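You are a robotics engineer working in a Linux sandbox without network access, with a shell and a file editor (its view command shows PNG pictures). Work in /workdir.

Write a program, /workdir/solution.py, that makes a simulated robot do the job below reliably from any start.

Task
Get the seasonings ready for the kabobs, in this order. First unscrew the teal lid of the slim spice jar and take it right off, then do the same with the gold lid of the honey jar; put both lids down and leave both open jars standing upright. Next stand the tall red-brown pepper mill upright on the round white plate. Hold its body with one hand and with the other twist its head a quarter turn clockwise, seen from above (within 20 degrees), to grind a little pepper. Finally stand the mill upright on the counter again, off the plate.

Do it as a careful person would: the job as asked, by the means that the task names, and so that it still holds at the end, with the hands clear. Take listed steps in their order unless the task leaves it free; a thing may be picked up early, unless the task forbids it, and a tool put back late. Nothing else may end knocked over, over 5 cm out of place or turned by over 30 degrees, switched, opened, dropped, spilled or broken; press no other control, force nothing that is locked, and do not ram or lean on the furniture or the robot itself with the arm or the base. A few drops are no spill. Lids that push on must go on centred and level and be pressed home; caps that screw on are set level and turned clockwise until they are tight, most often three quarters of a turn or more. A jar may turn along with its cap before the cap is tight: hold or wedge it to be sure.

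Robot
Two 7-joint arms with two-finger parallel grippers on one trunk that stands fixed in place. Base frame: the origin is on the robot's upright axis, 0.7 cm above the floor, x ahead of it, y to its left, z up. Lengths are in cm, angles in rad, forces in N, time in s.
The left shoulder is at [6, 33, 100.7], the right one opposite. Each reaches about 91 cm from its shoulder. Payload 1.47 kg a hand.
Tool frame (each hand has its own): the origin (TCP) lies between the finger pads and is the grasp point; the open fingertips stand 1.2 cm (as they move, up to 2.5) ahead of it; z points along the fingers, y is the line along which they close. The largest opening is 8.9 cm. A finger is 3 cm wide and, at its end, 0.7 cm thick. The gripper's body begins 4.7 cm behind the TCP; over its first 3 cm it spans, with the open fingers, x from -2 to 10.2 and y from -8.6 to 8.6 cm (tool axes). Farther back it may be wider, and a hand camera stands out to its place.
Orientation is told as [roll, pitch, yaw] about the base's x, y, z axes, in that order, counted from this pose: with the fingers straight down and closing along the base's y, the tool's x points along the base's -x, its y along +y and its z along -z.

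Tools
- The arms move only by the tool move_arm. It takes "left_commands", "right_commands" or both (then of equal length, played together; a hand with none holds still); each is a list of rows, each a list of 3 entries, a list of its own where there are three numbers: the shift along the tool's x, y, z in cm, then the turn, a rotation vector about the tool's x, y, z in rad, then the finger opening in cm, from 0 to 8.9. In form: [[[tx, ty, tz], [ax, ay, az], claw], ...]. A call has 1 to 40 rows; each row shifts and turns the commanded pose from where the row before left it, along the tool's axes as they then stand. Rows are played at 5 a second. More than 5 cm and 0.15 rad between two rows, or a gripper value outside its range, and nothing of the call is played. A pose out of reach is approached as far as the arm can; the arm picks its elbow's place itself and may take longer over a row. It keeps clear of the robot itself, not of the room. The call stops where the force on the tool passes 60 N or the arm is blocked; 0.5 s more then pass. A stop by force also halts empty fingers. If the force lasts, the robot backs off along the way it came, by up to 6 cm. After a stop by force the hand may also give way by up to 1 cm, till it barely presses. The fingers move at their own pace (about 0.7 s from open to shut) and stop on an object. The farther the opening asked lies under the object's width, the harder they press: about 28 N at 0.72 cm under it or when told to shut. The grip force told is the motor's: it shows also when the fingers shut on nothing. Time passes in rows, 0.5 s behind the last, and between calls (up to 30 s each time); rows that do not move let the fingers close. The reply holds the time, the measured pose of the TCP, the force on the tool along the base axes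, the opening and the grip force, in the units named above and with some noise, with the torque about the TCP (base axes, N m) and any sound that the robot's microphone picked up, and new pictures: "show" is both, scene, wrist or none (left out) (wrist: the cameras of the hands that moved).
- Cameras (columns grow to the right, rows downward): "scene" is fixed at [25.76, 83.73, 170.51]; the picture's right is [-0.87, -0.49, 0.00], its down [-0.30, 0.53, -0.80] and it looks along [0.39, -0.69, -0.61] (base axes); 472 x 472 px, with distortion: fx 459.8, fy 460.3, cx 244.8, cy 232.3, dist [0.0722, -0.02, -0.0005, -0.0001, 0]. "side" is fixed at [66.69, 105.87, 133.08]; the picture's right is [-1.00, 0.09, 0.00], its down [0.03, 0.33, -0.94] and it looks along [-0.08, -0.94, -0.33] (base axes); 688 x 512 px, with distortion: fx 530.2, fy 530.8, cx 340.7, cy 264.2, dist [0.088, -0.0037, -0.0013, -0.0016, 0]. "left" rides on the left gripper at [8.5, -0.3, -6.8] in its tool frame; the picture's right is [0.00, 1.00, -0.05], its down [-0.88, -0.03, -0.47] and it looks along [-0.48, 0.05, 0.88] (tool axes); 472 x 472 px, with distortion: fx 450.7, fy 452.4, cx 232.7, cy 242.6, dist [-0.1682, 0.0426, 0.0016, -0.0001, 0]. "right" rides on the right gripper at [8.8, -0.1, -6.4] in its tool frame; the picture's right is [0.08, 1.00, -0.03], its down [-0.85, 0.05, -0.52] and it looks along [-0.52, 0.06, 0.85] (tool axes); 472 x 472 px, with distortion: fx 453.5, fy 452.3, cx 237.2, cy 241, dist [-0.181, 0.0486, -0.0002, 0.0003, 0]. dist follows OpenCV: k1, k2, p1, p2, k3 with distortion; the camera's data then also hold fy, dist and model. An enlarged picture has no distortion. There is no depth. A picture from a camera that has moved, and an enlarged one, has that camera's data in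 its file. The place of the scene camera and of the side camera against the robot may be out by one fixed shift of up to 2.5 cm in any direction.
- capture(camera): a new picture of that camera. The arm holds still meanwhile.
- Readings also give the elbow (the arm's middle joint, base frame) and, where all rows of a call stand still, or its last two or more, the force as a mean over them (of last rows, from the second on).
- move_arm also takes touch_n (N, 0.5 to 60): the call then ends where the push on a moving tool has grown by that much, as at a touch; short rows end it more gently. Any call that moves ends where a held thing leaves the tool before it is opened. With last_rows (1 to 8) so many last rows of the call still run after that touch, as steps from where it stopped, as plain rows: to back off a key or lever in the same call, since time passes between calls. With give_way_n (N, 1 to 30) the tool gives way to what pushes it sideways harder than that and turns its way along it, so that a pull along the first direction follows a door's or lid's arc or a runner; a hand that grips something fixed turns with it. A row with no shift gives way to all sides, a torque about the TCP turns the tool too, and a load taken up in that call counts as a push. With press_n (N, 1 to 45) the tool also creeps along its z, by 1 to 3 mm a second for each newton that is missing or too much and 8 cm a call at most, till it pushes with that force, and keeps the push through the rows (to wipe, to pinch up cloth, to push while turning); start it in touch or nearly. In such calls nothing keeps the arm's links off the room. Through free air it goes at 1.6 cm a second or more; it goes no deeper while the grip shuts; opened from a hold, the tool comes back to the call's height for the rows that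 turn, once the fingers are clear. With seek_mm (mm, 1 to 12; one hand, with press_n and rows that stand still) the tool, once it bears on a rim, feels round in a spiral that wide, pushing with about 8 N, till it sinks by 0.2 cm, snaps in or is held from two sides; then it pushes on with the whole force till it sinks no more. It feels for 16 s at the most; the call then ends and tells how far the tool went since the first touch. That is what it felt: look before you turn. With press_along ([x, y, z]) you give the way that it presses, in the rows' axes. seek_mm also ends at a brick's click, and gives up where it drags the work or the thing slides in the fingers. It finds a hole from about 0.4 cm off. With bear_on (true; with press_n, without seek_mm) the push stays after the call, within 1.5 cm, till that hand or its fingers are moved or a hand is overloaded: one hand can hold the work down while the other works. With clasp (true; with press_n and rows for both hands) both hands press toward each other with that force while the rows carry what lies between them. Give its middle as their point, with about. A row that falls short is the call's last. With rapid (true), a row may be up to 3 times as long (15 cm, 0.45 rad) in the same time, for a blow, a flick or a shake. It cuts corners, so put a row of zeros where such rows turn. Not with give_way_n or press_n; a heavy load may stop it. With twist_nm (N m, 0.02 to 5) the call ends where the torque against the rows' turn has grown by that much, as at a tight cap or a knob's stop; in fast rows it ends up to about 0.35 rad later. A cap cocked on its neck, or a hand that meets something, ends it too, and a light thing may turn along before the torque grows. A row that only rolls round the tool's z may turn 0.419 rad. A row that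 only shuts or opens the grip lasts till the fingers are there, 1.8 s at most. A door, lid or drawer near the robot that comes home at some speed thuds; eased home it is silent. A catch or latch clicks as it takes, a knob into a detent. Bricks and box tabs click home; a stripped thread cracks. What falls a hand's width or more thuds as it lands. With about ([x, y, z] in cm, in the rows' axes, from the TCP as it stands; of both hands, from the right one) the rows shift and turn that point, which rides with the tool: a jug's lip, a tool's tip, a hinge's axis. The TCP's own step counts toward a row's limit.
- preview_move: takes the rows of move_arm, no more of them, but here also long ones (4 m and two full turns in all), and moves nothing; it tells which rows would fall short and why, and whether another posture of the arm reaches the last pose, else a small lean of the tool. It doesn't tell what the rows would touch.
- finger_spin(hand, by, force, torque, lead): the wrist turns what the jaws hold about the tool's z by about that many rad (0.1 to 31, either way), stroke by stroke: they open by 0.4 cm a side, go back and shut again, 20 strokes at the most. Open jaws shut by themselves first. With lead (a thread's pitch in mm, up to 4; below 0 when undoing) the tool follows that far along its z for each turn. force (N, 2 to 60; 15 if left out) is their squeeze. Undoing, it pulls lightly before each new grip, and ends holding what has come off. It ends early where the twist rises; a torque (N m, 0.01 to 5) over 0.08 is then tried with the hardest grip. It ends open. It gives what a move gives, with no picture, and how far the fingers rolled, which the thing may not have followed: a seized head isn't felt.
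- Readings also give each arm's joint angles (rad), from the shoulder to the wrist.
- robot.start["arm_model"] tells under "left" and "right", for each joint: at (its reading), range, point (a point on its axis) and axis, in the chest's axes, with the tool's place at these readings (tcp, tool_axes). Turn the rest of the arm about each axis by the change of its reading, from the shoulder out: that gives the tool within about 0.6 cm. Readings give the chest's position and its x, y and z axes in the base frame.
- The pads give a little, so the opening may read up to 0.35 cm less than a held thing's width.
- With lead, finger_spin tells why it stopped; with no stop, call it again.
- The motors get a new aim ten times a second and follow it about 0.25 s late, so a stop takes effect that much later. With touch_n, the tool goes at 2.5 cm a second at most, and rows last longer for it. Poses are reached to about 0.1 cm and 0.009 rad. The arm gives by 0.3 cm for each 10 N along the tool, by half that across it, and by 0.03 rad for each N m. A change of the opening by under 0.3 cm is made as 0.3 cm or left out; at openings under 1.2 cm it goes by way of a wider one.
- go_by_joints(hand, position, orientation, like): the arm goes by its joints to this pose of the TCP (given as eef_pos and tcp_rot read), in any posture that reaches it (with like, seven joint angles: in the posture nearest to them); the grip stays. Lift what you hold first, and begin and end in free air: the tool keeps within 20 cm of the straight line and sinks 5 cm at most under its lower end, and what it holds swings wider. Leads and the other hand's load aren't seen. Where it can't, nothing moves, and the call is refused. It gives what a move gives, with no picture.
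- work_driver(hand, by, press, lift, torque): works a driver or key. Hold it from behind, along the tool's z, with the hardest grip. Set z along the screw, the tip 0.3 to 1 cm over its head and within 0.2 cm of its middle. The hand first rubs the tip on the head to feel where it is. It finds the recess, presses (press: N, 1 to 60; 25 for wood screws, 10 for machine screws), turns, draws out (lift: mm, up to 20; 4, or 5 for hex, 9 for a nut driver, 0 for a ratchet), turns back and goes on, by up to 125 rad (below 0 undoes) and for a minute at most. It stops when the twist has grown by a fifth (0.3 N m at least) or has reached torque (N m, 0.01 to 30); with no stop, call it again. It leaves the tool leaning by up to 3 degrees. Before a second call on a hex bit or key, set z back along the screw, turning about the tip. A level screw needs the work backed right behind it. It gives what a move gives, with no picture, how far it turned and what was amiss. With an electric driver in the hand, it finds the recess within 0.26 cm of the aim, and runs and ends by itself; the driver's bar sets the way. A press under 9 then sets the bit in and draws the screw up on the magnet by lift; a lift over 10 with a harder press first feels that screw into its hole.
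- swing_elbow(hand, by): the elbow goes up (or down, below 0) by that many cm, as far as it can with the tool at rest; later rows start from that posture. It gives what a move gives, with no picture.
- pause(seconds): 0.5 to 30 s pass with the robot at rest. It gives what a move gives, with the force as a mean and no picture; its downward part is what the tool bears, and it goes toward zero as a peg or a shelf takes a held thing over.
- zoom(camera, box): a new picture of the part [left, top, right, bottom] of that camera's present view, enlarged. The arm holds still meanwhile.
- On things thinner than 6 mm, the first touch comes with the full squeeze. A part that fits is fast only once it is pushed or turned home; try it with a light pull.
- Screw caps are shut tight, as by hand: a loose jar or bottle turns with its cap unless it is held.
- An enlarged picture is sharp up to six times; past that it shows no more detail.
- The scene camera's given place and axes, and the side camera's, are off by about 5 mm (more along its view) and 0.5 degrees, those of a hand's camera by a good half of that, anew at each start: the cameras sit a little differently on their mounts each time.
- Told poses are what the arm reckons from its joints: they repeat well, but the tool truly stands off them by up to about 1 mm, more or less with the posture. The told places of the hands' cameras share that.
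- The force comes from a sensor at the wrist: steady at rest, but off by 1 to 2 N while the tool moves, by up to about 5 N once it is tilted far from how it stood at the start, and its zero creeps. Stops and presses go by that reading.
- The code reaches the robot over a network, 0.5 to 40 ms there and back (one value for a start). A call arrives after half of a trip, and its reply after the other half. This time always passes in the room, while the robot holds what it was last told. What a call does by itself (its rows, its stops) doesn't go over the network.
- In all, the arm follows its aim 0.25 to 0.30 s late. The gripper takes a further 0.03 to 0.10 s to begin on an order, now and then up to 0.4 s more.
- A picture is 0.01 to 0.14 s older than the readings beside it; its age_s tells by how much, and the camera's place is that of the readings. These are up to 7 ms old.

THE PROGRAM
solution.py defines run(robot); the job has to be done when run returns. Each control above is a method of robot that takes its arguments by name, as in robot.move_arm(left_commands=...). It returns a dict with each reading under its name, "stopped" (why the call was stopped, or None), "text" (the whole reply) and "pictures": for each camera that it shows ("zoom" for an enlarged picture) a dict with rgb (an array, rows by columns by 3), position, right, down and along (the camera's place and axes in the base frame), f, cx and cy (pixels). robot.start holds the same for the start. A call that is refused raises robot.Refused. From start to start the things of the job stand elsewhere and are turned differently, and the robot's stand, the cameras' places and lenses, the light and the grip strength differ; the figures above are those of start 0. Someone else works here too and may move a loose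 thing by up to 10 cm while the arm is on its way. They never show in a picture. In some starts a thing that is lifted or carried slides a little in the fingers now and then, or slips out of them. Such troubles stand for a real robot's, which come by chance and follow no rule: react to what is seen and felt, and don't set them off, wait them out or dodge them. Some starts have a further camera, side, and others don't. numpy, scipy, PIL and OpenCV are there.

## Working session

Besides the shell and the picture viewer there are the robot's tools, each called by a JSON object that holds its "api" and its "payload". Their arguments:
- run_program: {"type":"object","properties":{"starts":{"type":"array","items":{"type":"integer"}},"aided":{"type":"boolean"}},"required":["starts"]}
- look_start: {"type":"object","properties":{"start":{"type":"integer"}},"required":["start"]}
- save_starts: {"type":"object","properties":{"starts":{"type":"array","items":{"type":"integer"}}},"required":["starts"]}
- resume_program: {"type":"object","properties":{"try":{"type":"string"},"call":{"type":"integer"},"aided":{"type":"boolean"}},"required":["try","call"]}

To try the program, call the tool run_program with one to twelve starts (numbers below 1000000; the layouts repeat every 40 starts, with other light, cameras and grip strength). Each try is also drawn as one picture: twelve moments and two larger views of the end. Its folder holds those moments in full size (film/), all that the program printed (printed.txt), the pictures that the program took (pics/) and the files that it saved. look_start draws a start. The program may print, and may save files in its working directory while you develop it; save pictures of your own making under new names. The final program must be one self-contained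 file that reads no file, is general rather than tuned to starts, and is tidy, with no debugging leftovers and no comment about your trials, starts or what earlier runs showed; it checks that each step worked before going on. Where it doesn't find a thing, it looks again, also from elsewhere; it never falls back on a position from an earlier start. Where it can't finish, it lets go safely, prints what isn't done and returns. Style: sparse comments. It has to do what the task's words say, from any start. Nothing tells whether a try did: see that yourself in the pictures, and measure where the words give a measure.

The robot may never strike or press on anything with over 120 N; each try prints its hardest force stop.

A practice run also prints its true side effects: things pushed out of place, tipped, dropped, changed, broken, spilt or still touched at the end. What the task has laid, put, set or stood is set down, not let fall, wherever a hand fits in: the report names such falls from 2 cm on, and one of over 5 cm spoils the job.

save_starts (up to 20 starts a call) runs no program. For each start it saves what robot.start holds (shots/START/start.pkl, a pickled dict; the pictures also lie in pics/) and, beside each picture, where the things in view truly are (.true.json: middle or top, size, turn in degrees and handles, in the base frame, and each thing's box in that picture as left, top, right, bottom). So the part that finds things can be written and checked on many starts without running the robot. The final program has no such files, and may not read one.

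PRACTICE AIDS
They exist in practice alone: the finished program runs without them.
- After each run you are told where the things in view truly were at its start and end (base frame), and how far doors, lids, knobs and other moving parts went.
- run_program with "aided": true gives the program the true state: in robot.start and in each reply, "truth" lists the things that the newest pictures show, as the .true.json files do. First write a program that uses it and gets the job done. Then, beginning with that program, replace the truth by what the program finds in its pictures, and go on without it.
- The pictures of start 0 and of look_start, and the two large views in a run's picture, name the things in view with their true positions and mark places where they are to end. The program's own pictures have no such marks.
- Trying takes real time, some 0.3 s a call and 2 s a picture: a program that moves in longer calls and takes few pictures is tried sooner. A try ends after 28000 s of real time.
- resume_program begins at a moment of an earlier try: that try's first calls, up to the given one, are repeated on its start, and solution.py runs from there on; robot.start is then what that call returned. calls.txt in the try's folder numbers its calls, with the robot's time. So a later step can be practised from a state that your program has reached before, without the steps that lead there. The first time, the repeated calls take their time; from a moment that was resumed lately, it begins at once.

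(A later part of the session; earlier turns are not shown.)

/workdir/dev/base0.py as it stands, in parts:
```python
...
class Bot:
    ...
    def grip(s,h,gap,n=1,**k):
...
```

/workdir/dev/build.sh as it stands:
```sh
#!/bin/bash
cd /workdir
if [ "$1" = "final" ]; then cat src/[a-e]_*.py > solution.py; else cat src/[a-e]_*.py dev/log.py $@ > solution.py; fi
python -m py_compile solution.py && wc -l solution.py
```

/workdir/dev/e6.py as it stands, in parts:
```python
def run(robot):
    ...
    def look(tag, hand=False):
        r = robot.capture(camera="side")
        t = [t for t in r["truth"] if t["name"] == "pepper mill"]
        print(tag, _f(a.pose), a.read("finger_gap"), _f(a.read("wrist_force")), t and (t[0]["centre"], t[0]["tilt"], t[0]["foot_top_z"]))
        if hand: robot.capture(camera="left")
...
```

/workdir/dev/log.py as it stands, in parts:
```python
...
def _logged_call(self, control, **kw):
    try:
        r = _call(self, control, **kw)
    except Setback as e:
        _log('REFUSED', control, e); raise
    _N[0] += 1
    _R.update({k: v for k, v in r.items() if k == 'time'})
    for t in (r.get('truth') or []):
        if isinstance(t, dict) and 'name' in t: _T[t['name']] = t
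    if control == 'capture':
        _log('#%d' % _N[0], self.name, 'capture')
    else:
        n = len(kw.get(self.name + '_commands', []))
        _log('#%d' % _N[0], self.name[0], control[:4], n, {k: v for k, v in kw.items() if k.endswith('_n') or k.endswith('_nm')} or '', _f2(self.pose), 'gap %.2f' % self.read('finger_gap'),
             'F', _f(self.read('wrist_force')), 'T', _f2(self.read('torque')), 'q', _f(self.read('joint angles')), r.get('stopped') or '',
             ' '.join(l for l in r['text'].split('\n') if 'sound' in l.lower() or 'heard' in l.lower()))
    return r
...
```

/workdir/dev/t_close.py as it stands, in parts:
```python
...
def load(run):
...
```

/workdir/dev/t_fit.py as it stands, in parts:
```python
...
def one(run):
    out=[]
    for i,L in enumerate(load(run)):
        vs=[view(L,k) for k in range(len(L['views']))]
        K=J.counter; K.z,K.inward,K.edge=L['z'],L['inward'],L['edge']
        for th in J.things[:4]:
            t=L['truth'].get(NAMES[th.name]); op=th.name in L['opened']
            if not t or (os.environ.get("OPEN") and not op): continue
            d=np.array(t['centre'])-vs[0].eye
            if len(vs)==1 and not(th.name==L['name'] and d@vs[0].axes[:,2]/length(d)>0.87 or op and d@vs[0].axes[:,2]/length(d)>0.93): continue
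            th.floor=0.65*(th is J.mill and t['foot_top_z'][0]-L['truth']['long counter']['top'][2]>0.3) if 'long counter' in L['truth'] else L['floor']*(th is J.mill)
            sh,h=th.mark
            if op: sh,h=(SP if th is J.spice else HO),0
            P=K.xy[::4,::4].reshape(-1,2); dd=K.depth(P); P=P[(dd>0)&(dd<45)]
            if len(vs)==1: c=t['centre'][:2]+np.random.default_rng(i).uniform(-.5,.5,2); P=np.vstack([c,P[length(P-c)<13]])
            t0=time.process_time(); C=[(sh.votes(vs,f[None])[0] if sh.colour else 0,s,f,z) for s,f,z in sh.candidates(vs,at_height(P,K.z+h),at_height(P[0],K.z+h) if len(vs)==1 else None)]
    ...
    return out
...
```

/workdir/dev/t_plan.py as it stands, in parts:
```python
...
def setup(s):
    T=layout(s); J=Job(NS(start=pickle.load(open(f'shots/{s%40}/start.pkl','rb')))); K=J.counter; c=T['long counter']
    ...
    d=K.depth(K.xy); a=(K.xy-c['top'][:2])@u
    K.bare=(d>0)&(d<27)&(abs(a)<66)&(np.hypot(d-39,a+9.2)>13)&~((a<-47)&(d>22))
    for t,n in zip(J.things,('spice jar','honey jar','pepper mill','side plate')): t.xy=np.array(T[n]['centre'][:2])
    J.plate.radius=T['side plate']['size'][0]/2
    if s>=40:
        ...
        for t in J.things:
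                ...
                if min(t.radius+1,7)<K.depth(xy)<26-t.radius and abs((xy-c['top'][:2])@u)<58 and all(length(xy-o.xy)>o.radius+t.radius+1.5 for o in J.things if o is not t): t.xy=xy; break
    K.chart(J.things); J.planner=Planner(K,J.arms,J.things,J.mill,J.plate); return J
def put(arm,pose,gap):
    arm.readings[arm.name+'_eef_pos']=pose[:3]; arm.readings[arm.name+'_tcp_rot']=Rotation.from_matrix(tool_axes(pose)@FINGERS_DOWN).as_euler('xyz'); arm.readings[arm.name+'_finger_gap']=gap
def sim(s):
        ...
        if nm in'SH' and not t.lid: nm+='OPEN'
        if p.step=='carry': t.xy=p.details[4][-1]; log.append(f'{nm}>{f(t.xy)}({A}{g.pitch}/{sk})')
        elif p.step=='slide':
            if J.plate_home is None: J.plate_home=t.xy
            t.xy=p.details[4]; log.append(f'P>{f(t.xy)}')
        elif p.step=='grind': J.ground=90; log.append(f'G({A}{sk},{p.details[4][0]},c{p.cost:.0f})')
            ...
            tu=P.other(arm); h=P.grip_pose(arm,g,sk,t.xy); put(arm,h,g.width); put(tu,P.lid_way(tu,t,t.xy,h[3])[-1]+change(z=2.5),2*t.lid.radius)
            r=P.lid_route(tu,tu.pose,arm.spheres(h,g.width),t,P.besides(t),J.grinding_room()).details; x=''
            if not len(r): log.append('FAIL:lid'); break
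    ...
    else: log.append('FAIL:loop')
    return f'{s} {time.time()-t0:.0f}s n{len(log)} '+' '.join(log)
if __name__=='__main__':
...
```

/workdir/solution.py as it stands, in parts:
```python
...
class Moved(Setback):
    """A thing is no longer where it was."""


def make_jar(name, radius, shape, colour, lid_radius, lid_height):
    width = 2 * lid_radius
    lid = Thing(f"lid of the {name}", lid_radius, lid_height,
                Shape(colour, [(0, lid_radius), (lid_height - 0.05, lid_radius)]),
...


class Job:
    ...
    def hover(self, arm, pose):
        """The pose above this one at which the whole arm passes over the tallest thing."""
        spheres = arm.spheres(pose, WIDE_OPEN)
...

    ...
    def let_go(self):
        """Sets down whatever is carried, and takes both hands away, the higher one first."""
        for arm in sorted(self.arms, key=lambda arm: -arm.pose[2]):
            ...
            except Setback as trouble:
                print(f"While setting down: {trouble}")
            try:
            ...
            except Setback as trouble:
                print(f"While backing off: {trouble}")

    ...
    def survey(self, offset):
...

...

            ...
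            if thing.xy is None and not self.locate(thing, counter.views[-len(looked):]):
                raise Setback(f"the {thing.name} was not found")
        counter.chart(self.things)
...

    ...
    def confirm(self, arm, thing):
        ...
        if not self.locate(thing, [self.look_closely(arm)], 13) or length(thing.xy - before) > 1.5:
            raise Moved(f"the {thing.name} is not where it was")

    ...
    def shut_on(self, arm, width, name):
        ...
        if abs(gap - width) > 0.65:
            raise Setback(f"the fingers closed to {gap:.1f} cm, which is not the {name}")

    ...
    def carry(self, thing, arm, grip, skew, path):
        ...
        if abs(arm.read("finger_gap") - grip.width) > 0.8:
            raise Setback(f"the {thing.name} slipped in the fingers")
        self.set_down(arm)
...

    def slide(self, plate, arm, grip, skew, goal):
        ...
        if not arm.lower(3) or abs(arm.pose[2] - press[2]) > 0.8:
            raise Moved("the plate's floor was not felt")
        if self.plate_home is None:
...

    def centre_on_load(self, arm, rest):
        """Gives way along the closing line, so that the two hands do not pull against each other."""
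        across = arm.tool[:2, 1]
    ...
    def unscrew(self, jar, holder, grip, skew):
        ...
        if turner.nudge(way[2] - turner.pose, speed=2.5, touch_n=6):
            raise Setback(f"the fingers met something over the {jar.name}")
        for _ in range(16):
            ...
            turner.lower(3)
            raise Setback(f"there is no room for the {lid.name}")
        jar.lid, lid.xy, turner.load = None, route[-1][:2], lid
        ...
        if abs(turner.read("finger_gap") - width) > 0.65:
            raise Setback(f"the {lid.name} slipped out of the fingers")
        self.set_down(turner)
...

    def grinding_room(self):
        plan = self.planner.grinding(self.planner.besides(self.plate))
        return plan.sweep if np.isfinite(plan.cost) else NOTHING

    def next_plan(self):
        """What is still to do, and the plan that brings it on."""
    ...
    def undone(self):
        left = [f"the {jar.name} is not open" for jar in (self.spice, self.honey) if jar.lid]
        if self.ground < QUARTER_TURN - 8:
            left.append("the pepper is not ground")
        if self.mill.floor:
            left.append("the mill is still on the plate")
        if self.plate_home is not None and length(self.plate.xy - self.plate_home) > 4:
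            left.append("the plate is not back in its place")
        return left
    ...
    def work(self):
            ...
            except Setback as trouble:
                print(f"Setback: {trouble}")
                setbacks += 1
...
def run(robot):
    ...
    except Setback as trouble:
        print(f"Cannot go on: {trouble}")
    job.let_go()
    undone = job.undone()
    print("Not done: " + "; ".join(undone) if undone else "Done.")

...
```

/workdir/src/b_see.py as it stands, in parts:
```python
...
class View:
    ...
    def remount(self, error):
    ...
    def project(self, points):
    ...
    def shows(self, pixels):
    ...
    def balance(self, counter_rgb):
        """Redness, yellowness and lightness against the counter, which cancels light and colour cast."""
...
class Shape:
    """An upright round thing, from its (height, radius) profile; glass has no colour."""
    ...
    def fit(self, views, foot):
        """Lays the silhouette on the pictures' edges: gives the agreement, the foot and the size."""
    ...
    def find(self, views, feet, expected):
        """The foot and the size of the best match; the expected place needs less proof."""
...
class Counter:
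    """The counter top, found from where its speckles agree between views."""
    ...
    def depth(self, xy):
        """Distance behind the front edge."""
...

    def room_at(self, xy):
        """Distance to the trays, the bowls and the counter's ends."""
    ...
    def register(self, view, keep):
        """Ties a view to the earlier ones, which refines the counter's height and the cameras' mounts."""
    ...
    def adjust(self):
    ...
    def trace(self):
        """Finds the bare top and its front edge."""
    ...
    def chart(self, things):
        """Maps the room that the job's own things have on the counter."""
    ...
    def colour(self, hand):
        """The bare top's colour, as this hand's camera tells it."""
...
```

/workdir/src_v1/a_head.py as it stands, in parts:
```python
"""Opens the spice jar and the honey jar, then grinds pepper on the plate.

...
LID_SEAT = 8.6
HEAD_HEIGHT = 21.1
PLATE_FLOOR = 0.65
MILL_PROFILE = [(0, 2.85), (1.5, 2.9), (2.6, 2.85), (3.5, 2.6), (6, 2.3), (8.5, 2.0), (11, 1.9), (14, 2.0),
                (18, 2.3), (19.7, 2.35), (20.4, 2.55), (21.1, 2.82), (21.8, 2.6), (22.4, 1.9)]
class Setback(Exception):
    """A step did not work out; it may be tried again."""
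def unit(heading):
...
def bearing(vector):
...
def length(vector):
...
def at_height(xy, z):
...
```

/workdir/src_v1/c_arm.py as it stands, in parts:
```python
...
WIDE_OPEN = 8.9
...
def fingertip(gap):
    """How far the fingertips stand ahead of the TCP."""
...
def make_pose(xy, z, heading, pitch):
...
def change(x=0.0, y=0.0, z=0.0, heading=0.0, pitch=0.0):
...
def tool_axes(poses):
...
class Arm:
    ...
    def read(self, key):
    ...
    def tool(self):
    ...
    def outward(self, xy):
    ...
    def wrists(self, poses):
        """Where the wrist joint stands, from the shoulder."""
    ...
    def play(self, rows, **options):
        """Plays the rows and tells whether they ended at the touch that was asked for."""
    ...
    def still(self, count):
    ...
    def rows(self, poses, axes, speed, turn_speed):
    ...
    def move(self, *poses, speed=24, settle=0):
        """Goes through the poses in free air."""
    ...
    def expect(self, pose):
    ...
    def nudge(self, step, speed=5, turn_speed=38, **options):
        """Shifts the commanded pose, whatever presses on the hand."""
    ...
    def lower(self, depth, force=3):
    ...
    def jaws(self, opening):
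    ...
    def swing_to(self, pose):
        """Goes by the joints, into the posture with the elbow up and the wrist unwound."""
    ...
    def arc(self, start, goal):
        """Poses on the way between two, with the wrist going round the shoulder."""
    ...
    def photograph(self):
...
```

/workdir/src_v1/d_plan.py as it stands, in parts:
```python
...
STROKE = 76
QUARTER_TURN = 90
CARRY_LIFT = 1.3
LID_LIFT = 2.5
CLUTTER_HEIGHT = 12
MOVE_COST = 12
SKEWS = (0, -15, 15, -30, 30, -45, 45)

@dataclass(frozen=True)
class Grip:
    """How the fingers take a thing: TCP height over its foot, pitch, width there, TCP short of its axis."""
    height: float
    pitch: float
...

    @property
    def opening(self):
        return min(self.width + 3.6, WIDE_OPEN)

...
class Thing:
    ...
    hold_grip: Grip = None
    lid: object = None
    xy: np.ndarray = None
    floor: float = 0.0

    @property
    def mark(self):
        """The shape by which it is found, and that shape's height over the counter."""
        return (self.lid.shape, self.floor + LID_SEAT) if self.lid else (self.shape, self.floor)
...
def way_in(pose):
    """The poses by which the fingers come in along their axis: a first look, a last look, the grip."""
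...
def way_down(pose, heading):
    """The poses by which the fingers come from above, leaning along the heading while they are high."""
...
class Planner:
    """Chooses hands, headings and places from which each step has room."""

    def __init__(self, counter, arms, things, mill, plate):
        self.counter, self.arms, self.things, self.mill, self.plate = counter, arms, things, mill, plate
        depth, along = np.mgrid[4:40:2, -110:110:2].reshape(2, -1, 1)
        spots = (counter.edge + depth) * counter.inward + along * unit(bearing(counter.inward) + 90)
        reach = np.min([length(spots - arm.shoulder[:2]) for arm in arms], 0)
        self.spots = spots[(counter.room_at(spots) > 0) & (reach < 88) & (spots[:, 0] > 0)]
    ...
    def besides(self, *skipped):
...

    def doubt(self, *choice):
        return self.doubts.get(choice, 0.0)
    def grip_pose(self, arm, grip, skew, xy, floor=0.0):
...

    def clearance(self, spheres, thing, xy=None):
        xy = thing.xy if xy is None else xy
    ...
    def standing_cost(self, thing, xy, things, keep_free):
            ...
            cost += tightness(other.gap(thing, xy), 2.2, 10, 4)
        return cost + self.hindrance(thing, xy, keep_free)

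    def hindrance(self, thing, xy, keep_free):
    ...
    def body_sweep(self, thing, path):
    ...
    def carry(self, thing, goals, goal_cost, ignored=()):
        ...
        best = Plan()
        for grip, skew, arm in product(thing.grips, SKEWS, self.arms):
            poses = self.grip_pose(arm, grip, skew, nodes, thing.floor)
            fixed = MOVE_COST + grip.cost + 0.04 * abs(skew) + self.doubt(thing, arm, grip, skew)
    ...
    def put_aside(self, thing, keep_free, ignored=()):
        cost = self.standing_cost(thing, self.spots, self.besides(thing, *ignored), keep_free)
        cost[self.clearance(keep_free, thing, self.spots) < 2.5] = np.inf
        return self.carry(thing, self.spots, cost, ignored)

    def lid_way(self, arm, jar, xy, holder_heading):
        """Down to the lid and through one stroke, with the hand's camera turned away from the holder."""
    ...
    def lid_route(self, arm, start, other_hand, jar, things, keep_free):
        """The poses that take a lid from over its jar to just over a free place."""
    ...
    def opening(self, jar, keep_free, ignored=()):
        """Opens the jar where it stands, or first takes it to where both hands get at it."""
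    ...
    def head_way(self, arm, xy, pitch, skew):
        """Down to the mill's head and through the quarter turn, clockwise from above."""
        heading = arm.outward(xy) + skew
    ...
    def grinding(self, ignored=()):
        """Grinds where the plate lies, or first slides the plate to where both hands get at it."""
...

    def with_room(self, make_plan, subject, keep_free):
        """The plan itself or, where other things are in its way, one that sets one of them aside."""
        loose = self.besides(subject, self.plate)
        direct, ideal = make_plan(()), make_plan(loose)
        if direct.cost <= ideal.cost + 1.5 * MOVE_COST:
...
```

```bash
cd /workdir && export OMP_NUM_THREADS=1 OPENBLAS_NUM_THREADS=1 && python - <<'E'
p='src/d_plan.py'; s=open(p).read()
def rep(a,b,n=1):
    global s
    assert s.count(a)>=1,a
    s=s.replace(a,b)
rep("CLUTTER_HEIGHT = 12\n","CLUTTER_HEIGHT = 6\nJAR_RANGE = 24\n")
rep('''    lid: object = None
    xy: np.ndarray = None
    floor: float = 0.0
''','''    lid: object = None
    may_turn: float = 360.0
    turned: float = 0.0
    xy: np.ndarray = None
    home: np.ndarray = None
    floor: float = 0.0
''')
a=s.index("\n    @property\n    def grips"); b=s.index("\n\n@dataclass\nclass Plan")
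s=s[:a]+'''
    def stray(self, xy):
        """How far xy is from where the thing stood before the robot first moved it."""
        return length(xy - (self.xy if self.home is None else self.home))
'''+s[b:]
rep('''    def clearance(self, spheres''','''    def carry_poses(self, thing, arm, grip, skew, xy):
        """The hand turns with the arm's swing, as far as the thing may be turned."""
        swing = arm.outward(xy) - arm.outward(thing.xy) + thing.turned
        return self.grip_pose(arm, grip, skew - swing + swing.clip(-thing.may_turn, thing.may_turn), xy, thing.floor)

    def clearance(self, spheres''')
rep("product(thing.grips, SKEWS","product(thing.carry_grips, SKEWS")
rep("poses = self.grip_pose(arm, grip, skew, nodes, thing.floor)","poses = self.carry_poses(thing, arm, grip, skew, nodes)")
rep('''        return cost + self.hindrance(thing, xy, keep_free)
''','''        if thing in self.jars:
            cost += 2.5 * MOVE_COST * (thing.stray(xy) > JAR_RANGE)
        return cost + self.hindrance(thing, xy, keep_free)
''')
rep('''    def __init__(self, counter, arms, things, mill, plate):
        self.counter, self.arms, self.things, self.mill, self.plate = counter, arms, things, mill, plate
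''','''    def __init__(self, counter, arms, things):
        self.counter, self.arms, self.things = counter, arms, things
        *self.jars, self.mill, self.plate = things[:4]
''')
rep('''    def lid_way(self''','''    def bring_back(self, jar, keep_free):
        cost = self.standing_cost(jar, self.spots, self.besides(jar), keep_free)
        cost[jar.stray(self.spots) > max(JAR_RANGE, jar.stray(jar.xy) - 10)] = np.inf
        return self.carry(jar, self.spots, cost)

    def lid_way(self''')
rep("loose = self.besides(subject, self.plate)","loose = [thing for thing in self.besides(subject, self.plate) if thing.carry_grips]")
rep('''        """The plan itself or, where other things are in its way, one that sets one of them aside."""
        loose = [thing for thing in self.besides(subject, self.plate) if thing.carry_grips]
''','''        """The plan itself or, where other things are in its way, one that sets one of them aside."""
        loose = self.movable(subject)
''')
rep('''    def doubt(self''','''    def movable(self, *skipped):
        return [thing for thing in self.besides(self.plate, *skipped) if thing.carry_grips]

    def doubt(self''')
rep('''    def with_room(self''','''    def grinding_room(self):
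        plan = self.grinding(self.movable())
        return plan.sweep if np.isfinite(plan.cost) else self.body_sweep(self.plate, self.plate.xy[None])

    def with_room(self''')
rep('''        cost[self.clearance(keep_free, thing, self.spots) < 2.5] = np.inf
''','''        cost += 0.05 * thing.stray(self.spots)
        cost[self.clearance(keep_free, thing, self.spots) < 2.5] = np.inf
''')
open(p,'w').write(s)
E
cat > src/e_job.py <<'E'
# ---------------------------------------------------------------- the job

class Moved(Setback):
    """A thing is no longer where it was."""


def make_jar(name, profile, colour, lid_radius, lid_height):
    radius, tip = profile[1][1], fingertip(2 * lid_radius)
    lid = Thing(f"lid of the {name}", lid_radius, lid_height,
                Shape(colour, [(0, lid_radius), (lid_height - 0.05, lid_radius)]),
                (Grip(tip + 0.7, 80, 2 * lid_radius, 0.3), Grip(tip + 1.0, 62, 2 * lid_radius, 0.3, 2)))
    grips = Grip(4.6, 25, 2 * radius, 0.5), Grip(6.6, 50, 2 * radius, 0.6, 3), Grip(6.8, 68, 2 * radius, 0.35, 4)
    return Thing(name, radius, LID_SEAT + lid_height, Shape(None, profile), grips,
                 Grip(5.2, 12, 2 * radius, 0.5), lid, may_turn=20)


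class Job:
    def __init__(self, robot):
        readings = dict(robot.start)
        self.arms = [Arm(robot, readings, "left"), Arm(robot, readings, "right")]
        self.counter = Counter()
        self.jars = [make_jar("spice jar", SPICE_PROFILE, "teal", 1.95, 1.8),
                     make_jar("honey jar", HONEY_PROFILE, "gold", 2.95, 1.4)]
        self.mill = Thing("pepper mill", 2.9, 24.3, Shape("red", MILL_PROFILE),
                          (Grip(11.5, 14, 3.9, 0.3), Grip(16.3, 25, 4.4, 0.3, 1),
                           Grip(HEAD_HEIGHT + 0.3, 50, 5.6, 0.2, 9), Grip(HEAD_HEIGHT + 0.4, 68, 5.6, 0.1, 9)),
                          Grip(7, 14, 4.6, 0.4))
        self.plate = Thing("plate", 9.6, 2.0, Shape("white", [(1.9, 9.6)], 0.05),
                           (Grip(3.3, 60, 5.0), Grip(3.3, 48, 5.0, cost=2)))
        self.bowl = Thing("bowl", 12.6, 11.5, Shape(None, [(11.4, 12.6)], 0.03))
        self.things = [*self.jars, self.mill, self.plate]
        self.planner = None
        self.seen = set()
        self.lost = []
        self.ground = 0.0
        self.close_looks = {"left": 0, "right": 0}

    # Getting about

    def hover(self, arm, pose):
        """The pose above this one at which the whole arm passes over the tallest thing."""
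        spheres = arm.spheres(pose, WIDE_OPEN)
        rise = self.counter.z + self.mill.height + 3.5 - (spheres[:, 2] - spheres[:, 3]).min()
        pose = pose + change(z=max(rise, 0))
        while length(arm.wrists(pose)) > 63:
            pose = pose - change(*unit(bearing(arm.wrists(pose))))
        return pose

    def travel(self, arm, goal, opening=WIDE_OPEN, settle=0):
        leaving, arm.way_out = list(arm.way_out), []
        start = self.hover(arm, leaving[-1] if leaving else arm.pose)
        if leaving or start[2] > arm.pose[2] + 1:
            arm.move(*leaving, start, speed=20)
        arm.opening = opening
        arm.move(*arm.arc(start, self.hover(arm, goal)), goal, settle=settle)

    def rest_pose(self, arm):
        heading = 30 * np.sign(arm.shoulder[1])
        return make_pose(arm.shoulder[:2] + 43 * unit(heading), self.counter.z + 36, heading, 52)

    def park(self, arm):
        rest = self.rest_pose(arm)
        if length(arm.pose - rest) > 3:
            self.travel(arm, rest)
        if abs(arm.read("joint angles")[[2, 4, 6]]).max() > 1.5:
            arm.swing_to(rest)

    def other(self, arm):
        return self.arms[arm is self.arms[0]]

    def let_go(self):
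        """Sets down whatever is carried, and takes both hands away, the higher one first."""
        for arm in sorted(self.arms, key=lambda arm: -arm.pose[2]):
            try:
                if arm.load and arm.read("finger_gap") > 1:
                    self.touch_down(arm)
            except Setback as trouble:
                print(f"While setting down: {trouble}")
            try:
                if arm.load:
                    self.release(arm)
                elif arm.opening == 0 and arm.read("finger_gap") > 1:
                    arm.jaws(arm.read("finger_gap") + 2.5)
                self.park(arm)
            except Setback as trouble:
                print(f"While backing off: {trouble}")

    # Looking

    def nearest_arm(self, xy):
        return min(self.arms, key=lambda arm: length(xy - arm.shoulder[:2]))

    def overlook(self, xy, arm, short=0):
        """A picture of this place from high up, with the camera this far short of it or farther."""
        distance, heading = length(xy - arm.shoulder[:2]), arm.outward(xy)
        reach = np.clip(distance - short, 36, 65)
        pose = make_pose(arm.shoulder[:2] + reach * unit(heading), self.counter.z + 47, heading,
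                         bearing(np.array([distance - reach, 47])) - 31)
        pose[:3] -= tool_axes(pose) @ arm.camera
        other = self.other(arm)
        if len(other.way_out) or (other.pose[1] - pose[1]) * np.sign(other.shoulder[1]) < 30:
            self.park(other)
        self.travel(arm, pose, settle=2)
        view = arm.photograph()
        view.remount(self.counter.mounts[arm.name])
        return view

    def survey(self, offset):
        counter, looked = self.counter, []

        def look_at(points):
            for xy in sorted(points, key=lambda xy: (xy[1] > 0, abs(xy[1]))):
                arm = self.nearest_arm(xy)
                in_range = length(xy - arm.shoulder[:2]) < 88 and abs(xy[1]) < 80 and xy[0] > 12
                if in_range and all(length(xy - earlier) > 9 for earlier in looked):
                    counter.register(self.overlook(xy, arm), keep=True)
                    looked.append(xy)
            counter.adjust()
            counter.trace()

        look_at(np.array([[64, 24], [64, 8], [64, -8], [64, -24], [64, -40]]) - offset)
        look_at([counter.place(13 + 12 * (k % 2) - offset, 12 * k + offset) for k in range(-7, 8)])
        views = counter.views[-len(looked):]
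        for view in views:
            view.balance(counter.colour(view.hand))
        for thing in (*self.things, self.bowl):
            if thing.xy is None:
                self.locate(thing, views)

    def locate(self, thing, views, within=np.inf):
        shape, height = thing.mark
        feet, expected = at_height(self.counter.places(), self.counter.z + height), None
        if thing.xy is not None:
            expected = at_height(thing.xy, self.counter.z + height)
            feet = feet[length(feet - expected) < within]
        found = shape.find(views, feet, expected)
        if found:
            thing.xy = found[0][:2]
            if thing is self.plate:
                thing.radius = found[1] * shape.radii[0]
        return bool(found)

    def look_for(self, thing):
        """Finds a thing from above. In a new place it has to show twice, from different sides."""
        busy = [arm for arm in self.arms if len(arm.way_out) and length(thing.xy - arm.shoulder[:2]) < 88]
        along, sighted = unit(bearing(self.counter.inward) + 90), False
        for shift, short in ((0, 10), (0, 26), (9, 0), (-9, 0), (0, 40), (22, 15), (-22, 15), (0, 0)):
            before, xy = thing.xy, thing.xy + (0.5 if sighted else 1) * shift * along
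            view = self.overlook(xy, busy.pop() if busy else self.nearest_arm(xy), short)
            view.balance(self.counter.colour(view.hand))
            for other in self.things:
                if other is not thing and other not in self.seen:
                    self.notice(other, view)
            if self.locate(thing, [view], 16 + abs(shift)):
                if length(thing.xy - before) < 1.5:
                    self.seen.add(thing)
                    return
                sighted = True
        if thing.lid or thing in (self.mill, self.plate):
            raise Setback(f"the {thing.name} was not found")
        self.things.remove(thing)
        self.lost.append(thing)

    def notice(self, thing, view):
        """Counts a thing as seen if the view happens to show it well, in its place."""
        shape, height = thing.mark
        foot = at_height(thing.xy, self.counter.z + height)
        if view.shows(view.project(foot + shape.rings[:, ::5])).mean() > 0.7:
            score, found, _ = shape.fit([view], foot)
            if score > 0.4 and length(found - foot) < 0.7:
                self.seen.add(thing)

    def confirm(self, arm, thing):
        view, before = arm.photograph(), thing.xy
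        view.remount(self.counter.mounts[arm.name])
        if self.close_looks[arm.name] < 4:
            self.close_looks[arm.name] += 1
            self.counter.register(view, keep=False)
            self.counter.adjust()
            view.remount(self.counter.mounts[arm.name])
        view.balance(self.counter.colour(arm.name))
        if not self.locate(thing, [view], 13) or length(thing.xy - before) > 1.5:
            thing.xy = before
            raise Moved(f"the {thing.name} is not where it was")

    # Handling

    def shut_on(self, arm, width, name):
        gap = arm.jaws(0)
        if abs(gap - width) > 0.65:
            raise Setback(f"the fingers closed to {gap:.1f} cm, which is not the {name}")

    def take(self, thing, arm, grip, skew):
        def way():
            return way_in(self.planner.grip_pose(arm, grip, skew, thing.xy, thing.floor))

        self.park(self.other(arm))
        self.travel(arm, way()[0], grip.opening, settle=2)
        self.confirm(arm, thing)
        arm.way_out = way()[:1]
        arm.move(way()[1], speed=15, settle=2)
        arm.expect(way()[1])
        self.confirm(arm, thing)
        arm.way_out = way()[1::-1]
        arm.move(*way()[1:], speed=9)
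        arm.expect(way()[2])
        self.shut_on(arm, grip.width, thing.name)

    def touch_down(self, arm):
        if not arm.lower(arm.pose[2] - self.counter.z - 1.5):
            raise Setback(f"nothing was felt under the {arm.load.name}")

    def release(self, arm):
        pose, gap = arm.pose, arm.read("finger_gap")
        arm.way_out = way_in(pose)[1::-1] if pose[4] < 75 else [pose + change(z=3)]
        arm.load.xy, arm.load = pose[:2], None
        if gap > 1:
            arm.jaws(gap + (3 if pose[4] < 75 else 1.5))

    def carry(self, thing, arm, grip, skew, path):
        self.take(thing, arm, grip, skew)
        path, start = np.vstack([thing.xy, path[1:]]), arm.pose
        crossed = [other for other in self.planner.besides(thing) if other.flat and other.gap(thing, path).min() < 2.5]
        lift = PASSING_LIFT if crossed else CARRY_LIFT
        poses = self.planner.carry_poses(thing, arm, grip, skew, path) + change(z=lift - thing.floor)
        arm.load, thing.home = thing, path[0] if thing.home is None else thing.home
        arm.move(poses[0], speed=5)
        arm.move(*poses[1:], speed=14.5)
        arm.expect(poses[-1])
        if abs(arm.read("finger_gap") - grip.width) > 0.9:
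            raise Setback(f"the {thing.name} slipped in the fingers")
        self.touch_down(arm)
        floor = thing.floor + arm.pose[2] - start[2]
        if length(path[-1] - self.plate.xy) < 3 and abs(floor - PLATE_FLOOR) > 0.45:
            arm.move(poses[-1], speed=5)
            arm.move(*poses[-2::-1], speed=14.5)
            raise Moved(f"the {thing.name} did not come down on the plate's floor")
        thing.turned += arm.pose[3] - start[3]
        self.release(arm)
        thing.xy = path[-1]

    def slide(self, plate, arm, grip, skew, goal):
        def press():
            return make_pose(plate.xy, self.counter.z + grip.height, heading, grip.pitch)

        heading = arm.outward((plate.xy + goal) / 2) + skew
        self.park(self.other(arm))
        self.travel(arm, press() + change(z=9), grip.width, settle=2)
        self.confirm(arm, plate)
        arm.move(press() + change(z=1.5), speed=12)
        if not arm.lower(3) or abs(arm.pose[2] - press()[2]) > 0.8:
            raise Moved("the plate's floor was not felt")
        pose, plate.home = arm.pose, plate.xy if plate.home is None else plate.home
        drag = arm.rows([pose + change(*(goal - plate.xy))], tool_axes(pose), 5, 38)
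        try:
            arm.play(arm.still(4) + drag, press_n=15, press_along=(-tool_axes(pose)[2]).tolist())
        finally:
            plate.xy = arm.pose[:2]
        arm.opening += 0.6
        arm.nudge(change(z=3), speed=10)
        arm.way_out = [arm.pose]

    def centre_on_load(self, arm, rest):
        """Gives way along the closing line, so that the two hands do not pull against each other."""
        across = arm.tool[:2, 1]
        push = (arm.read("wrist_force") - rest)[:2] @ across
        return change(*(across * np.clip(0.04 * push, -0.4, 0.4))) if abs(push) > 2 else change()

    def twist_off(self, arm, lid):
        """Turns the lid anticlockwise, stroke by stroke, until a light pull lifts it away."""
        width = 2 * lid.radius
        for _ in range(16):
            rest = arm.read("wrist_force")
            self.shut_on(arm, width, lid.name)
            arm.nudge(self.centre_on_load(arm, rest) + change(z=0.05, heading=STROKE))
            seat, back = arm.pose[2], 0.7
            arm.nudge(change(z=back), speed=2)
            if arm.read("wrist_force")[2] > rest[2] - 2.2:
                if not arm.nudge(change(z=LID_LIFT - back), speed=2.5, touch_n=6):
                    break
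                back = arm.pose[2] - seat
            arm.nudge(change(z=-back))
            arm.jaws(width + 1.4)
            arm.play([[[0, 0, 0], [0, 0, np.radians(STROKE) / 4], arm.opening]] * 4)
        if abs(arm.read("finger_gap") - width) > 0.65:
            raise Setback(f"the {lid.name} has not come off")

    def unscrew(self, jar, holder, grip, skew):
        planner, lid, turner = self.planner, jar.lid, self.other(holder)
        self.take(jar, holder, grip, skew)
        self.confirm(holder, jar)
        way = planner.lid_way(turner, jar, jar.xy, holder.pose[3])
        self.travel(turner, way[0], 2 * lid.radius + 1.8)
        turner.way_out = way[1::-1]
        turner.move(way[1], speed=12)
        turner.expect(way[1])
        if turner.nudge(way[2] - turner.pose, speed=2.5, touch_n=6):
            raise Setback(f"the fingers met something over the {jar.name}")
        self.twist_off(turner, lid)
        route = planner.lid_route(turner, turner.pose, holder.spheres(holder.pose, grip.width), jar,
                                  planner.besides(jar), planner.grinding_room()).details
        if not len(route):
            turner.lower(LID_LIFT + 1)
            raise Setback(f"there is no room for the {lid.name}")
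        jar.lid, lid.xy, turner.load = None, route[-1][:2], lid
        self.things.append(lid)
        turner.move(*route, speed=14)
        if abs(turner.read("finger_gap") - 2 * lid.radius) > 0.65:
            raise Setback(f"the {lid.name} slipped out of the fingers")
        for _ in range(3):
            if turner.pose[2] > route[-1][2] - 1:
                self.touch_down(turner)
        self.release(turner)
        turner.way_out.append(route[1])
        self.park(turner)
        holder.jaws(grip.opening)

    def grind(self, mill, holder, grip, skew, turn):
        turner = self.other(holder)
        self.take(mill, holder, grip, skew)
        way = self.planner.head_way(turner, mill.xy, *turn)
        self.travel(turner, way[0], HEAD_WIDTH + 2)
        turner.way_out = way[1::-1]
        turner.move(*way[1:3], speed=8)
        turner.expect(way[2])
        rest = turner.read("wrist_force")
        self.shut_on(turner, HEAD_WIDTH, "mill's head")
        start = turner.pose[3] - holder.pose[3]
        try:
            turner.nudge(self.centre_on_load(turner, rest) - change(heading=QUARTER_TURN - self.ground), turn_speed=30)
        finally:
            self.ground += start - (turner.pose[3] - holder.pose[3])
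            turner.way_out = way_down(turner.pose, way[0][3])[1::-1]
        turner.jaws(HEAD_WIDTH + 2)
        self.park(turner)
        holder.jaws(grip.opening)

    # The order of work

    def next_plan(self):
        """The plan for the first thing that is still to do, if there is one."""
        planner, mill, plate = self.planner, self.mill, self.plate
        mill.floor = PLATE_FLOOR if length(mill.xy - plate.xy) < plate.radius else 0.0
        if self.ground < QUARTER_TURN - 8:
            room = planner.grinding_room()
            for jar in self.jars:
                if jar.lid:
                    return planner.with_room(lambda ignored: planner.opening(jar, room, ignored), jar, room)
            for jar in self.jars:
                if jar in self.things and not mill.floor and jar.stray(jar.xy) > JAR_RANGE + 2:
                    plan = planner.bring_back(jar, room)
                    if np.isfinite(plan.cost):
                        return plan
            plan = planner.with_room(planner.grinding, mill if mill.floor else None, room[:0])
            if plan.step == "grind" and np.isfinite(plan.cost) and length(mill.xy - plate.xy) > 2.2:
                return planner.with_room(lambda ignored: planner.carry(mill, plate.xy[None], np.zeros(1), ignored),
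                                         mill, plan.sweep)
            return plan
        home = plate.xy if plate.home is None else plate.home
        room = planner.body_sweep(plate, np.linspace(plate.xy, home, 9))
        if plate.gap(mill, mill.xy) < 0.5:
            return planner.with_room(lambda ignored: planner.put_aside(mill, room, ignored), mill, room)
        if plate.stray(plate.xy) > 2.5:
            return planner.with_room(lambda ignored: planner.slide(home[None], np.zeros(1), ignored), None, room)
        return None

    def checked_plan(self):
        """The next plan, once all things near it have been seen in their places; at the end, all things."""
        while True:
            plan, places = self.next_plan(), {thing: thing.xy for thing in self.things}
            for thing in places:
                near = plan is None or np.isinf(plan.cost) or self.planner.clearance(plan.sweep, thing) < 12
                if near and thing not in self.seen:
                    self.look_for(thing)
            if all(length(thing.xy - xy) < 0.8 and thing in self.things for thing, xy in places.items()):
                return plan

    def begin(self):
        for arm in sorted(self.arms, key=lambda arm: -arm.pose[1] * arm.shoulder[1]):
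            rest = self.rest_pose(arm) + change(z=3)
            arm.nudge(change(z=max(rest[2] - arm.pose[2], 0)), speed=15)
            arm.swing_to(rest)
        for offset in (0, 6, -6):
            self.survey(offset)
            missing = [thing.name for thing in self.things if thing.xy is None]
            if not missing:
                break
        else:
            raise Setback(f"the {missing[0]} was not found")
        self.counter.chart(self.things)
        if self.bowl.xy is not None:
            self.things.append(self.bowl)
        self.planner = Planner(self.counter, self.arms, self.things)
        self.seen = {self.bowl}

    def work(self):
        self.begin()
        doubts, setbacks = self.planner.doubts, 0
        for _ in range(40):
            plan = self.checked_plan()
            if plan is None:
                return
            if np.isinf(plan.cost) or setbacks > 10:
                break
            try:
                getattr(self, plan.step)(*plan.details)
            except Setback as trouble:
                print(f"Setback: {trouble}")
                setbacks += 1
                doubts[plan.details[:4]] = doubts.get(plan.details[:4], 0) + (1.5 if isinstance(trouble, Moved) else 4)
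                self.let_go()
            self.seen = {self.bowl}
            self.mill.floor = PLATE_FLOOR if length(self.mill.xy - self.plate.xy) < self.plate.radius else 0.0
            self.look_for(self.things[-1] if plan.step == "unscrew" and not plan.details[0].lid else plan.details[0])
        raise Setback("no way was found to go on")

    def undone(self):
        left = [f"the {jar.name} is not open" for jar in self.jars if jar.lid]
        left += [f"the {thing.name} was not seen standing on the counter" for thing in self.lost]
        if self.ground < QUARTER_TURN - 8:
            left.append("the pepper is not ground")
        if self.mill.floor:
            left.append("the mill is still on the plate")
        if self.plate.home is not None and self.plate.stray(self.plate.xy) > 4:
            left.append("the plate is not back in its place")
        return left


def run(robot):
    job = Job(robot)
    try:
        job.work()
    except Setback as trouble:
        print(f"Cannot go on: {trouble}")
    job.let_go()
    undone = job.undone()
    print("Not done: " + "; ".join(undone) if undone else "Done.")
E
python - <<'E'
import re
p='/workdir/src/a_head.py'; s=open(p).read()
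s=s.replace("HEAD_HEIGHT = 21.1\n","HEAD_HEIGHT = 21.1\nHEAD_WIDTH = 5.6\n").replace("MILL_PROFILE = [","SPICE_PROFILE = [(0.1, 2.0), (0.4, 2.15), (7.0, 2.15), (8.0, 1.6), (9.9, 1.6)]\nHONEY_PROFILE = [(0.1, 3.2), (0.6, 3.47), (6.6, 3.47), (7.8, 2.6), (9.5, 2.6)]\nMILL_PROFILE = [")
open(p,'w').write(s)
p='/workdir/src/d_plan.py'; s=open(p).read()
s=s.replace("CARRY_LIFT = 1.3\n","CARRY_LIFT = 1.3\nPASSING_LIFT = 4.3\n")
open(p,'w').write(s)
p='/workdir/src/b_see.py'; s=open(p).read()
s=s.replace('''    def room_at(self, xy):''','''    def place(self, depth, along):
        return (self.edge + depth) * self.inward + along * unit(bearing(self.inward) + 90)

    def places(self):
        """Where things may stand."""
        xy = self.xy[::4, ::4].reshape(-1, 2)
        return xy[(self.depth(xy) > 0) & (self.depth(xy) < 45)]

    def room_at(self, xy):''')
open(p,'w').write(s)
p='/workdir/src/d_plan.py'; s=open(p).read()
s=s.replace('''        depth, along = np.mgrid[4:40:2, -110:110:2].reshape(2, -1, 1)
        spots = (counter.edge + depth) * counter.inward + along * unit(bearing(counter.inward) + 90)
''','''        spots = counter.place(*np.mgrid[4:40:2, -110:110:2].reshape(2, -1, 1))
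''')
open(p,'w').write(s)
p='/workdir/dev/t_plan.py'; s=open(p).read()
s=s.replace("K.chart(J.things); J.planner=Planner(K,J.arms,J.things,J.mill,J.plate)","K.chart(J.things); J.bowl.xy=c['top'][:2]+3.8*K.inward-9.3*u; J.things.append(J.bowl); J.planner=Planner(K,J.arms,J.things)")
s=s.replace("(d<27)&(abs(a)<66)&(np.hypot(d-39,a+9.2)>13)","(d<27+2*(abs(a+9.2)<12))&(abs(a)<66)")
s=s.replace("if p.step=='carry': t.xy=","if p.step in('carry','slide') and t.home is None: t.home=t.xy\n        if p.step=='carry': t.turned+=np.diff(P.carry_poses(t,arm,g,sk,p.details[4][[0,-1]])[:,3])[0]; t.xy=").replace("            if J.plate_home is None: J.plate_home=t.xy\n","").replace("J.grinding_room()","P.grinding_room()")
s=s.replace("    return f'{s} ","    log+=[f'FAR{j.stray(j.xy):.0f}' for j in J.jars if j.stray(j.xy)>26]\n    return f'{s} ")
open(p,'w').write(s)
E
time python dev/t_plan.py "range(40)" | cut -c1-260
```

```text
0 6s n9 S>62,6(r25/0) US(r0,c0)68,12 H>62,-12(r25/0) UH(l0,c0)64,-24 P>62,28 M>62,28(r25/0) G(r0,75,c1) M>72,0(l25/0) P>66,45
1 10s n11 H>67,-5(r25/-15) S>63,13(r25/0) US(r0,c1)71,17 H>63,-7(l25/15) UH(l0,c1)70,1 P>59,30 HOPEN>74,-10(l25/0) M>59,30(r14/-15) G(r0,90,c0) M>62,59(l14/-15) P>58,42
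2 7s n9 S>61,4(l25/0) US(r0,c1)68,9 H>58,-8(l25/15) UH(l15,c1)68,-7 P>64,25 M>64,25(l25/0) G(r0,75,c1) M>74,47(l14/0) P>65,32
3 8s n10 S>64,-11(l50/0) US(l0,c0)64,-20 UH(r0,c30)67,3 SOPEN>75,-1(r25/0) HOPEN>76,9(l25/0) P>67,23 M>67,23(r14/0) G(r0,62,c1) M>81,54(l14/0) P>65,49
4 6s n9 S>66,10(l25/0) US(r-30,c4)72,16 H>61,-6(r25/0) UH(l0,c0)65,-16 P>62,28 M>62,28(l25/0) G(r0,75,c1) M>58,8(r14/0) P>67,45
5 8s n8 S>66,20(l50/0) US(r-30,c11)64,56 M>66,-12(r14/0) H>60,5(r25/0) UH(r0,c1)56,17 M>59,36(l25/-15) G(r0,90,c6) M>53,61(l14/15)
6 7s n9 S>57,10(r25/0) US(r0,c0)64,17 H>60,-4(l68/15) UH(l30,c3)67,5 P>57,32 M>57,32(r25/0) G(r0,90,c0) M>70,21(r25/0) P>53,56
7 9s n10 S>57,3(l25/0) US(r-15,c1)59,13 M>73,-36(r14/0) H>62,-15(l68/0) UH(l15,c1)71,-22 P>60,29 M>60,29(r25/0) G(r0,90,c0) M>71,10(l14/-15) P>61,43
8 9s n10 S>61,4(l25/0) US(r0,c2)67,10 M>63,-44(r14/-15) H>62,-16(r25/0) UH(l0,c0)68,-28 P>64,26 M>64,26(r25/0) G(r0,75,c1) M>71,-4(l25/0) P>64,42
9 5s n6 S>59,-35(r68/0) US(l0,c0)56,-45 UH(l15,c3)49,-32 M>70,-15(r68/0) G(l0,62,c1) M>86,-5(r14/0)
10 8s n9 S>59,7(l25/-15) US(r0,c0)56,17 H>56,-3(l68/30) UH(r15,c2)68,-2 P>57,33 M>57,33(r25/0) G(r0,90,c0) M>68,16(r25/0) P>57,53
11 5s n6 S>61,8(r68/0) US(r-15,c1)69,14 UH(l0,c0)67,-4 M>59,31(l25/-15) G(r0,90,c0) M>63,52(l14/-15)
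12 7s n9 S>61,-12(l25/15) US(l15,c2)71,-11 H>62,-2(l25/0) UH(l0,c4)72,-2 P>67,23 M>67,23(r25/0) G(r0,62,c1) M>69,45(l14/0) P>70,27
13 5s n6 S>63,5(r25/0) US(r0,c1)70,10 UH(l0,c6)70,-8 M>61,26(r25/0) G(r0,90,c0) M>69,46(l14/-15)
14 9s n10 H>71,-6(l25/0) S>62,5(l25/0) US(r0,c0)68,12 H>65,-15(r25/0) UH(l0,c0)71,-24 P>63,27 M>63,27(r25/0) G(r0,75,c1) M>74,0(l25/0) P>59,48
15 6s n8 S>62,5(l25/0) US(r-15,c1)68,12 UH(l0,c0)58,-25 P>63,27 M>63,27(r25/0) G(r0,75,c1) M>71,-4(l25/0) P>63,41
16 9s n10 S>62,8(l25/0) US(r0,c0)67,16 M>65,-38(r14/-15) H>62,-10(r25/0) UH(l0,c0)69,-22 P>61,30 M>61,30(r25/0) G(r0,90,c1) M>72,3(l25/0) P>64,58
17 7s n9 US(r0,c3)71,14 H>63,-9(r25/0) UH(l0,c1)72,-4 P>63,27 HOPEN>75,-18(l25/0) M>63,27(l14/15) G(r0,75,c1) M>61,57(l14/0) P>63,41
18 9s n10 S>60,6(r25/0) US(r-30,c3)72,17 M>70,-36(r14/0) H>63,-10(r68/0) UH(l15,c1)63,-22 P>61,28 M>61,28(r25/0) G(r0,90,c1) M>72,3(l25/0) P>65,56
19 6s n7 S>60,1(r25/15) US(r0,c2)68,7 H>62,-31(r25/0) UH(l15,c1)69,-43 M>61,24(r25/0) G(r0,75,c1) M>61,45(l14/-15)
20 6s n9 S>63,-16(r25/0) US(l15,c1)70,-20 H>61,-4(l25/0) UH(l0,c0)65,8 P>64,26 M>64,26(r25/0) G(r0,75,c1) M>73,5(l14/0) P>69,42
21 8s n9 S>68,16(l25/0) US(r-30,c13)74,8 H>60,3(l25/0) UH(r0,c0)65,-9 P>61,29 M>61,29(l25/0) G(r0,90,c1) M>58,13(l14/-15) P>58,53
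22 5s n8 S>58,-36(r68/-30) US(l0,c0)66,-33 UH(l0,c1)51,-44 P>69,-16 M>69,-16(r50/-15) G(l0,62,c1) M>84,0(l14/0) P>71,-12
23 8s n10 M>70,-37(r14/0) S>63,-11(l68/0) US(l30,c1)67,-23 H>61,3(l25/0) UH(r-15,c1)69,11 P>63,27 M>63,27(r25/0) G(r0,75,c1) M>62,57(l14/0) P>67,40
24 7s n9 S>59,-2(r25/-15) US(l15,c1)64,-11 H>64,15(l25/0) UH(r-30,c2)69,5 P>58,32 M>58,32(r25/0) G(r0,90,c0) M>55,58(l14/-15) P>57,42
25 23s n20 S>63,18(l25/0) US(r0,c30)68,7 H>64,34(l25/-30) UH(r-15,c41)67,74 SOPEN>76,15(l25/0) HOPEN>63,-4(l25/0) HOPEN>65,24(l25/0) HOPEN>63,-4(l25/0) HOPEN>65,24(l25/0) HOPEN>63,-4(l25/0) HOPEN>65,24(l25/0) HOPEN>63,-4(l25/0) HOPEN>65,24(l25/0) HOPEN>63,-4(l
26 5s n8 S>62,6(l25/0) US(r-15,c1)69,12 UH(l15,c1)65,-22 P>63,28 M>63,28(r25/0) G(r0,75,c1) M>72,-1(l25/0) P>67,44
27 4s n6 S>63,8(l25/0) US(r-15,c2)69,14 UH(l15,c4)61,-18 M>65,31(l25/0) G(r0,75,c8) M>65,52(l14/0)
28 6s n8 H>69,-9(l25/15) S>63,7(l25/0) US(r0,c1)62,15 H>63,-7(r25/-30) UH(l15,c1)72,-4 M>66,30(l25/0) G(r0,75,c8) M>69,49(l14/0)
29 8s n10 H>68,-4(r25/0) S>61,9(r25/0) US(r0,c0)67,16 H>62,-7(r25/-15) UH(l15,c2)70,2 P>59,31 M>59,31(r25/0) G(r0,90,c0) M>57,59(l14/15) P>63,44
30 5s n7 S>64,13(l25/0) US(r-30,c2)70,19 H>60,-3(r25/0) UH(l0,c0)57,-15 M>62,34(l25/0) G(r0,75,c9) M>71,53(l14/-15)
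31 6s n9 S>61,4(l25/0) US(r-30,c5)67,10 H>63,-16(r25/0) UH(l0,c0)69,-6 P>64,26 M>64,26(r25/0) G(r0,75,c1) M>65,54(l14/0) P>67,36
32 5s n8 US(r0,c10)67,10 H>64,-14(r25/0) UH(l15,c1)71,-4 P>64,26 M>64,26(r25/0) G(r0,75,c1) M>75,13(l14/0) P>63,52
33 7s n9 S>59,9(r25/-15) US(r0,c1)67,18 H>60,-5(r25/-15) UH(l30,c2)69,2 P>58,31 M>58,31(r25/0) G(r0,90,c0) M>68,58(l14/-15) P>56,45
34 5s n8 US(r-30,c10)70,20 H>67,-20(r25/30) UH(l30,c1)72,-32 P>59,31 M>59,31(r14/0) G(r0,90,c0) M>62,-3(r14/0) P>60,55
35 9s n10 US(r-15,c31)71,14 UH(r0,c2)59,12 SOPEN>73,4(l68/0) P>63,28 SOPEN>73,44(l68/0) M>63,28(l25/0) G(r0,75,c1) M>71,58(l14/0) SOPEN>73,4(l68/0) P>64,43
36 6s n9 S>60,5(l25/0) US(r0,c0)57,15 H>63,-9(l68/15) UH(l30,c2)68,-18 P>58,31 M>58,31(r25/0) G(r0,90,c0) M>69,14(r25/0) P>60,44
37 9s n9 M>66,-10(r14/0) S>61,5(l68/0) US(r0,c0)68,12 UH(r0,c36)72,20 P>59,33 M>59,33(r25/0) G(r-30,90,c5) M>64,18(r25/0) P>61,57
38 5s n6 H>41,-46(l25/0) US(l0,c2)55,-42 UH(l0,c0)36,-58 M>66,-17(r68/0) G(l0,62,c1) M>80,-1(l14/0)
39 6s n9 S>63,7(l25/-15) US(r0,c1)68,14 H>64,-11(r25/0) UH(l0,c0)64,-23 P>62,29 M>62,29(r25/0) G(r0,75,c1) M>70,56(l14/-15) P>63,41
real	2m29.386s
user	4m52.166s
sys	0m0.613s
```

```bash
cd /workdir && cat > dev/e8.py <<'E'

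def run(robot):
    J = Job(robot); L, R = J.arms
    for a in J.arms: a.swing_to(J.rest_pose(a) + change(z=3))
    T = {t['name']: t for t in robot.start['truth']}
    J.counter.z = z = T['spice jar']['foot_top_z'][0]
    def go(a, name, g, h0, h1, goal):
        xy = np.array(T[name]['centre'][:2]); p = make_pose(xy - g.short * unit(h0), z + g.height, h0, g.pitch); w = way_in(p)
        J.travel(a, w[0]); a.move(*w[1:], speed=10); print(name, a.jaws(0))
        a.move(p + change(z=1.3), speed=5); a.move(make_pose(goal, p[2] + 1.3, h1, g.pitch), speed=14); a.lower(3); a.jaws(8.9); a.way_out = way_in(a.pose)[1::-1]
    go(R, 'spice jar', J.jars[0].carry_grips[0], 22, 22, [59, -27])
    go(R, 'honey jar', J.jars[1].carry_grips[1], 5, 52, [63, 2])
    J.park(R)
E
dev/build.sh dev/e8.py
```

```text
1453 solution.py
```

{"api": "run_program", "payload": {"starts": [0], "aided": true}}

```text
start 0: the program ran to its end; ended at 49 s after 20 calls; force stops 0; side effects: spice jar was pushed out of place; picture: runs/012_start0/film.png
truly, at the start (base frame, cm): spice jar middle [60.0, 10.9, 95.7], turned 20.0 degrees; honey jar middle [72.2, -6.0, 95.5], turned 77.0 degrees; pepper mill middle [67.9, -37.8, 100.6], turned 44.0 degrees; side plate middle [66.3, 44.6, 91.7], turned -26.0 degrees; head of the pepper mill middle [67.9, -37.8, 111.8], turned to -0.0 degrees (shut 0.0, open 360.0); long counter top [87.6, -4.3, 90.7], turned 0.0 degrees; lid middle [60.0, 10.9, 100.2], turned 20.0 degrees
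truly, at the end (base frame, cm): spice jar middle [59.3, -26.9, 95.7], turned 19.0 degrees; honey jar middle [64.4, 3.7, 95.5], turned 124.0 degrees; pepper mill middle [67.9, -37.8, 100.6], turned 44.0 degrees; side plate middle [66.3, 44.6, 91.7], turned -26.0 degrees; head of the pepper mill middle [67.9, -37.8, 111.8], turned to -0.0 degrees (shut 0.0, open 360.0); long counter top [87.6, -4.3, 90.7], turned 0.0 degrees; lid middle [59.3, -26.9, 100.2], turned 19.0 degrees
truly, parts that move: head of the pepper mill turns from 0 (shut) to 360 (open) degrees: -0 at the start, -0 to -0 on the way, -0 at the end; baking drawer slides from 0 (shut) to 360 (open) mm: 0 at the start, 0 to 0 on the way, 0 at the end; cutlery drawer slides from 0 (shut) to 360 (open) mm: 55 at the start, 55 to 55 on the way, 55 at the end; pantry drawer slides from 0 (shut) to 360 (open) mm: 0 at the start, 0 to 0 on the way, 0 at the end
spice jar 4.28
honey jar 5.99
```

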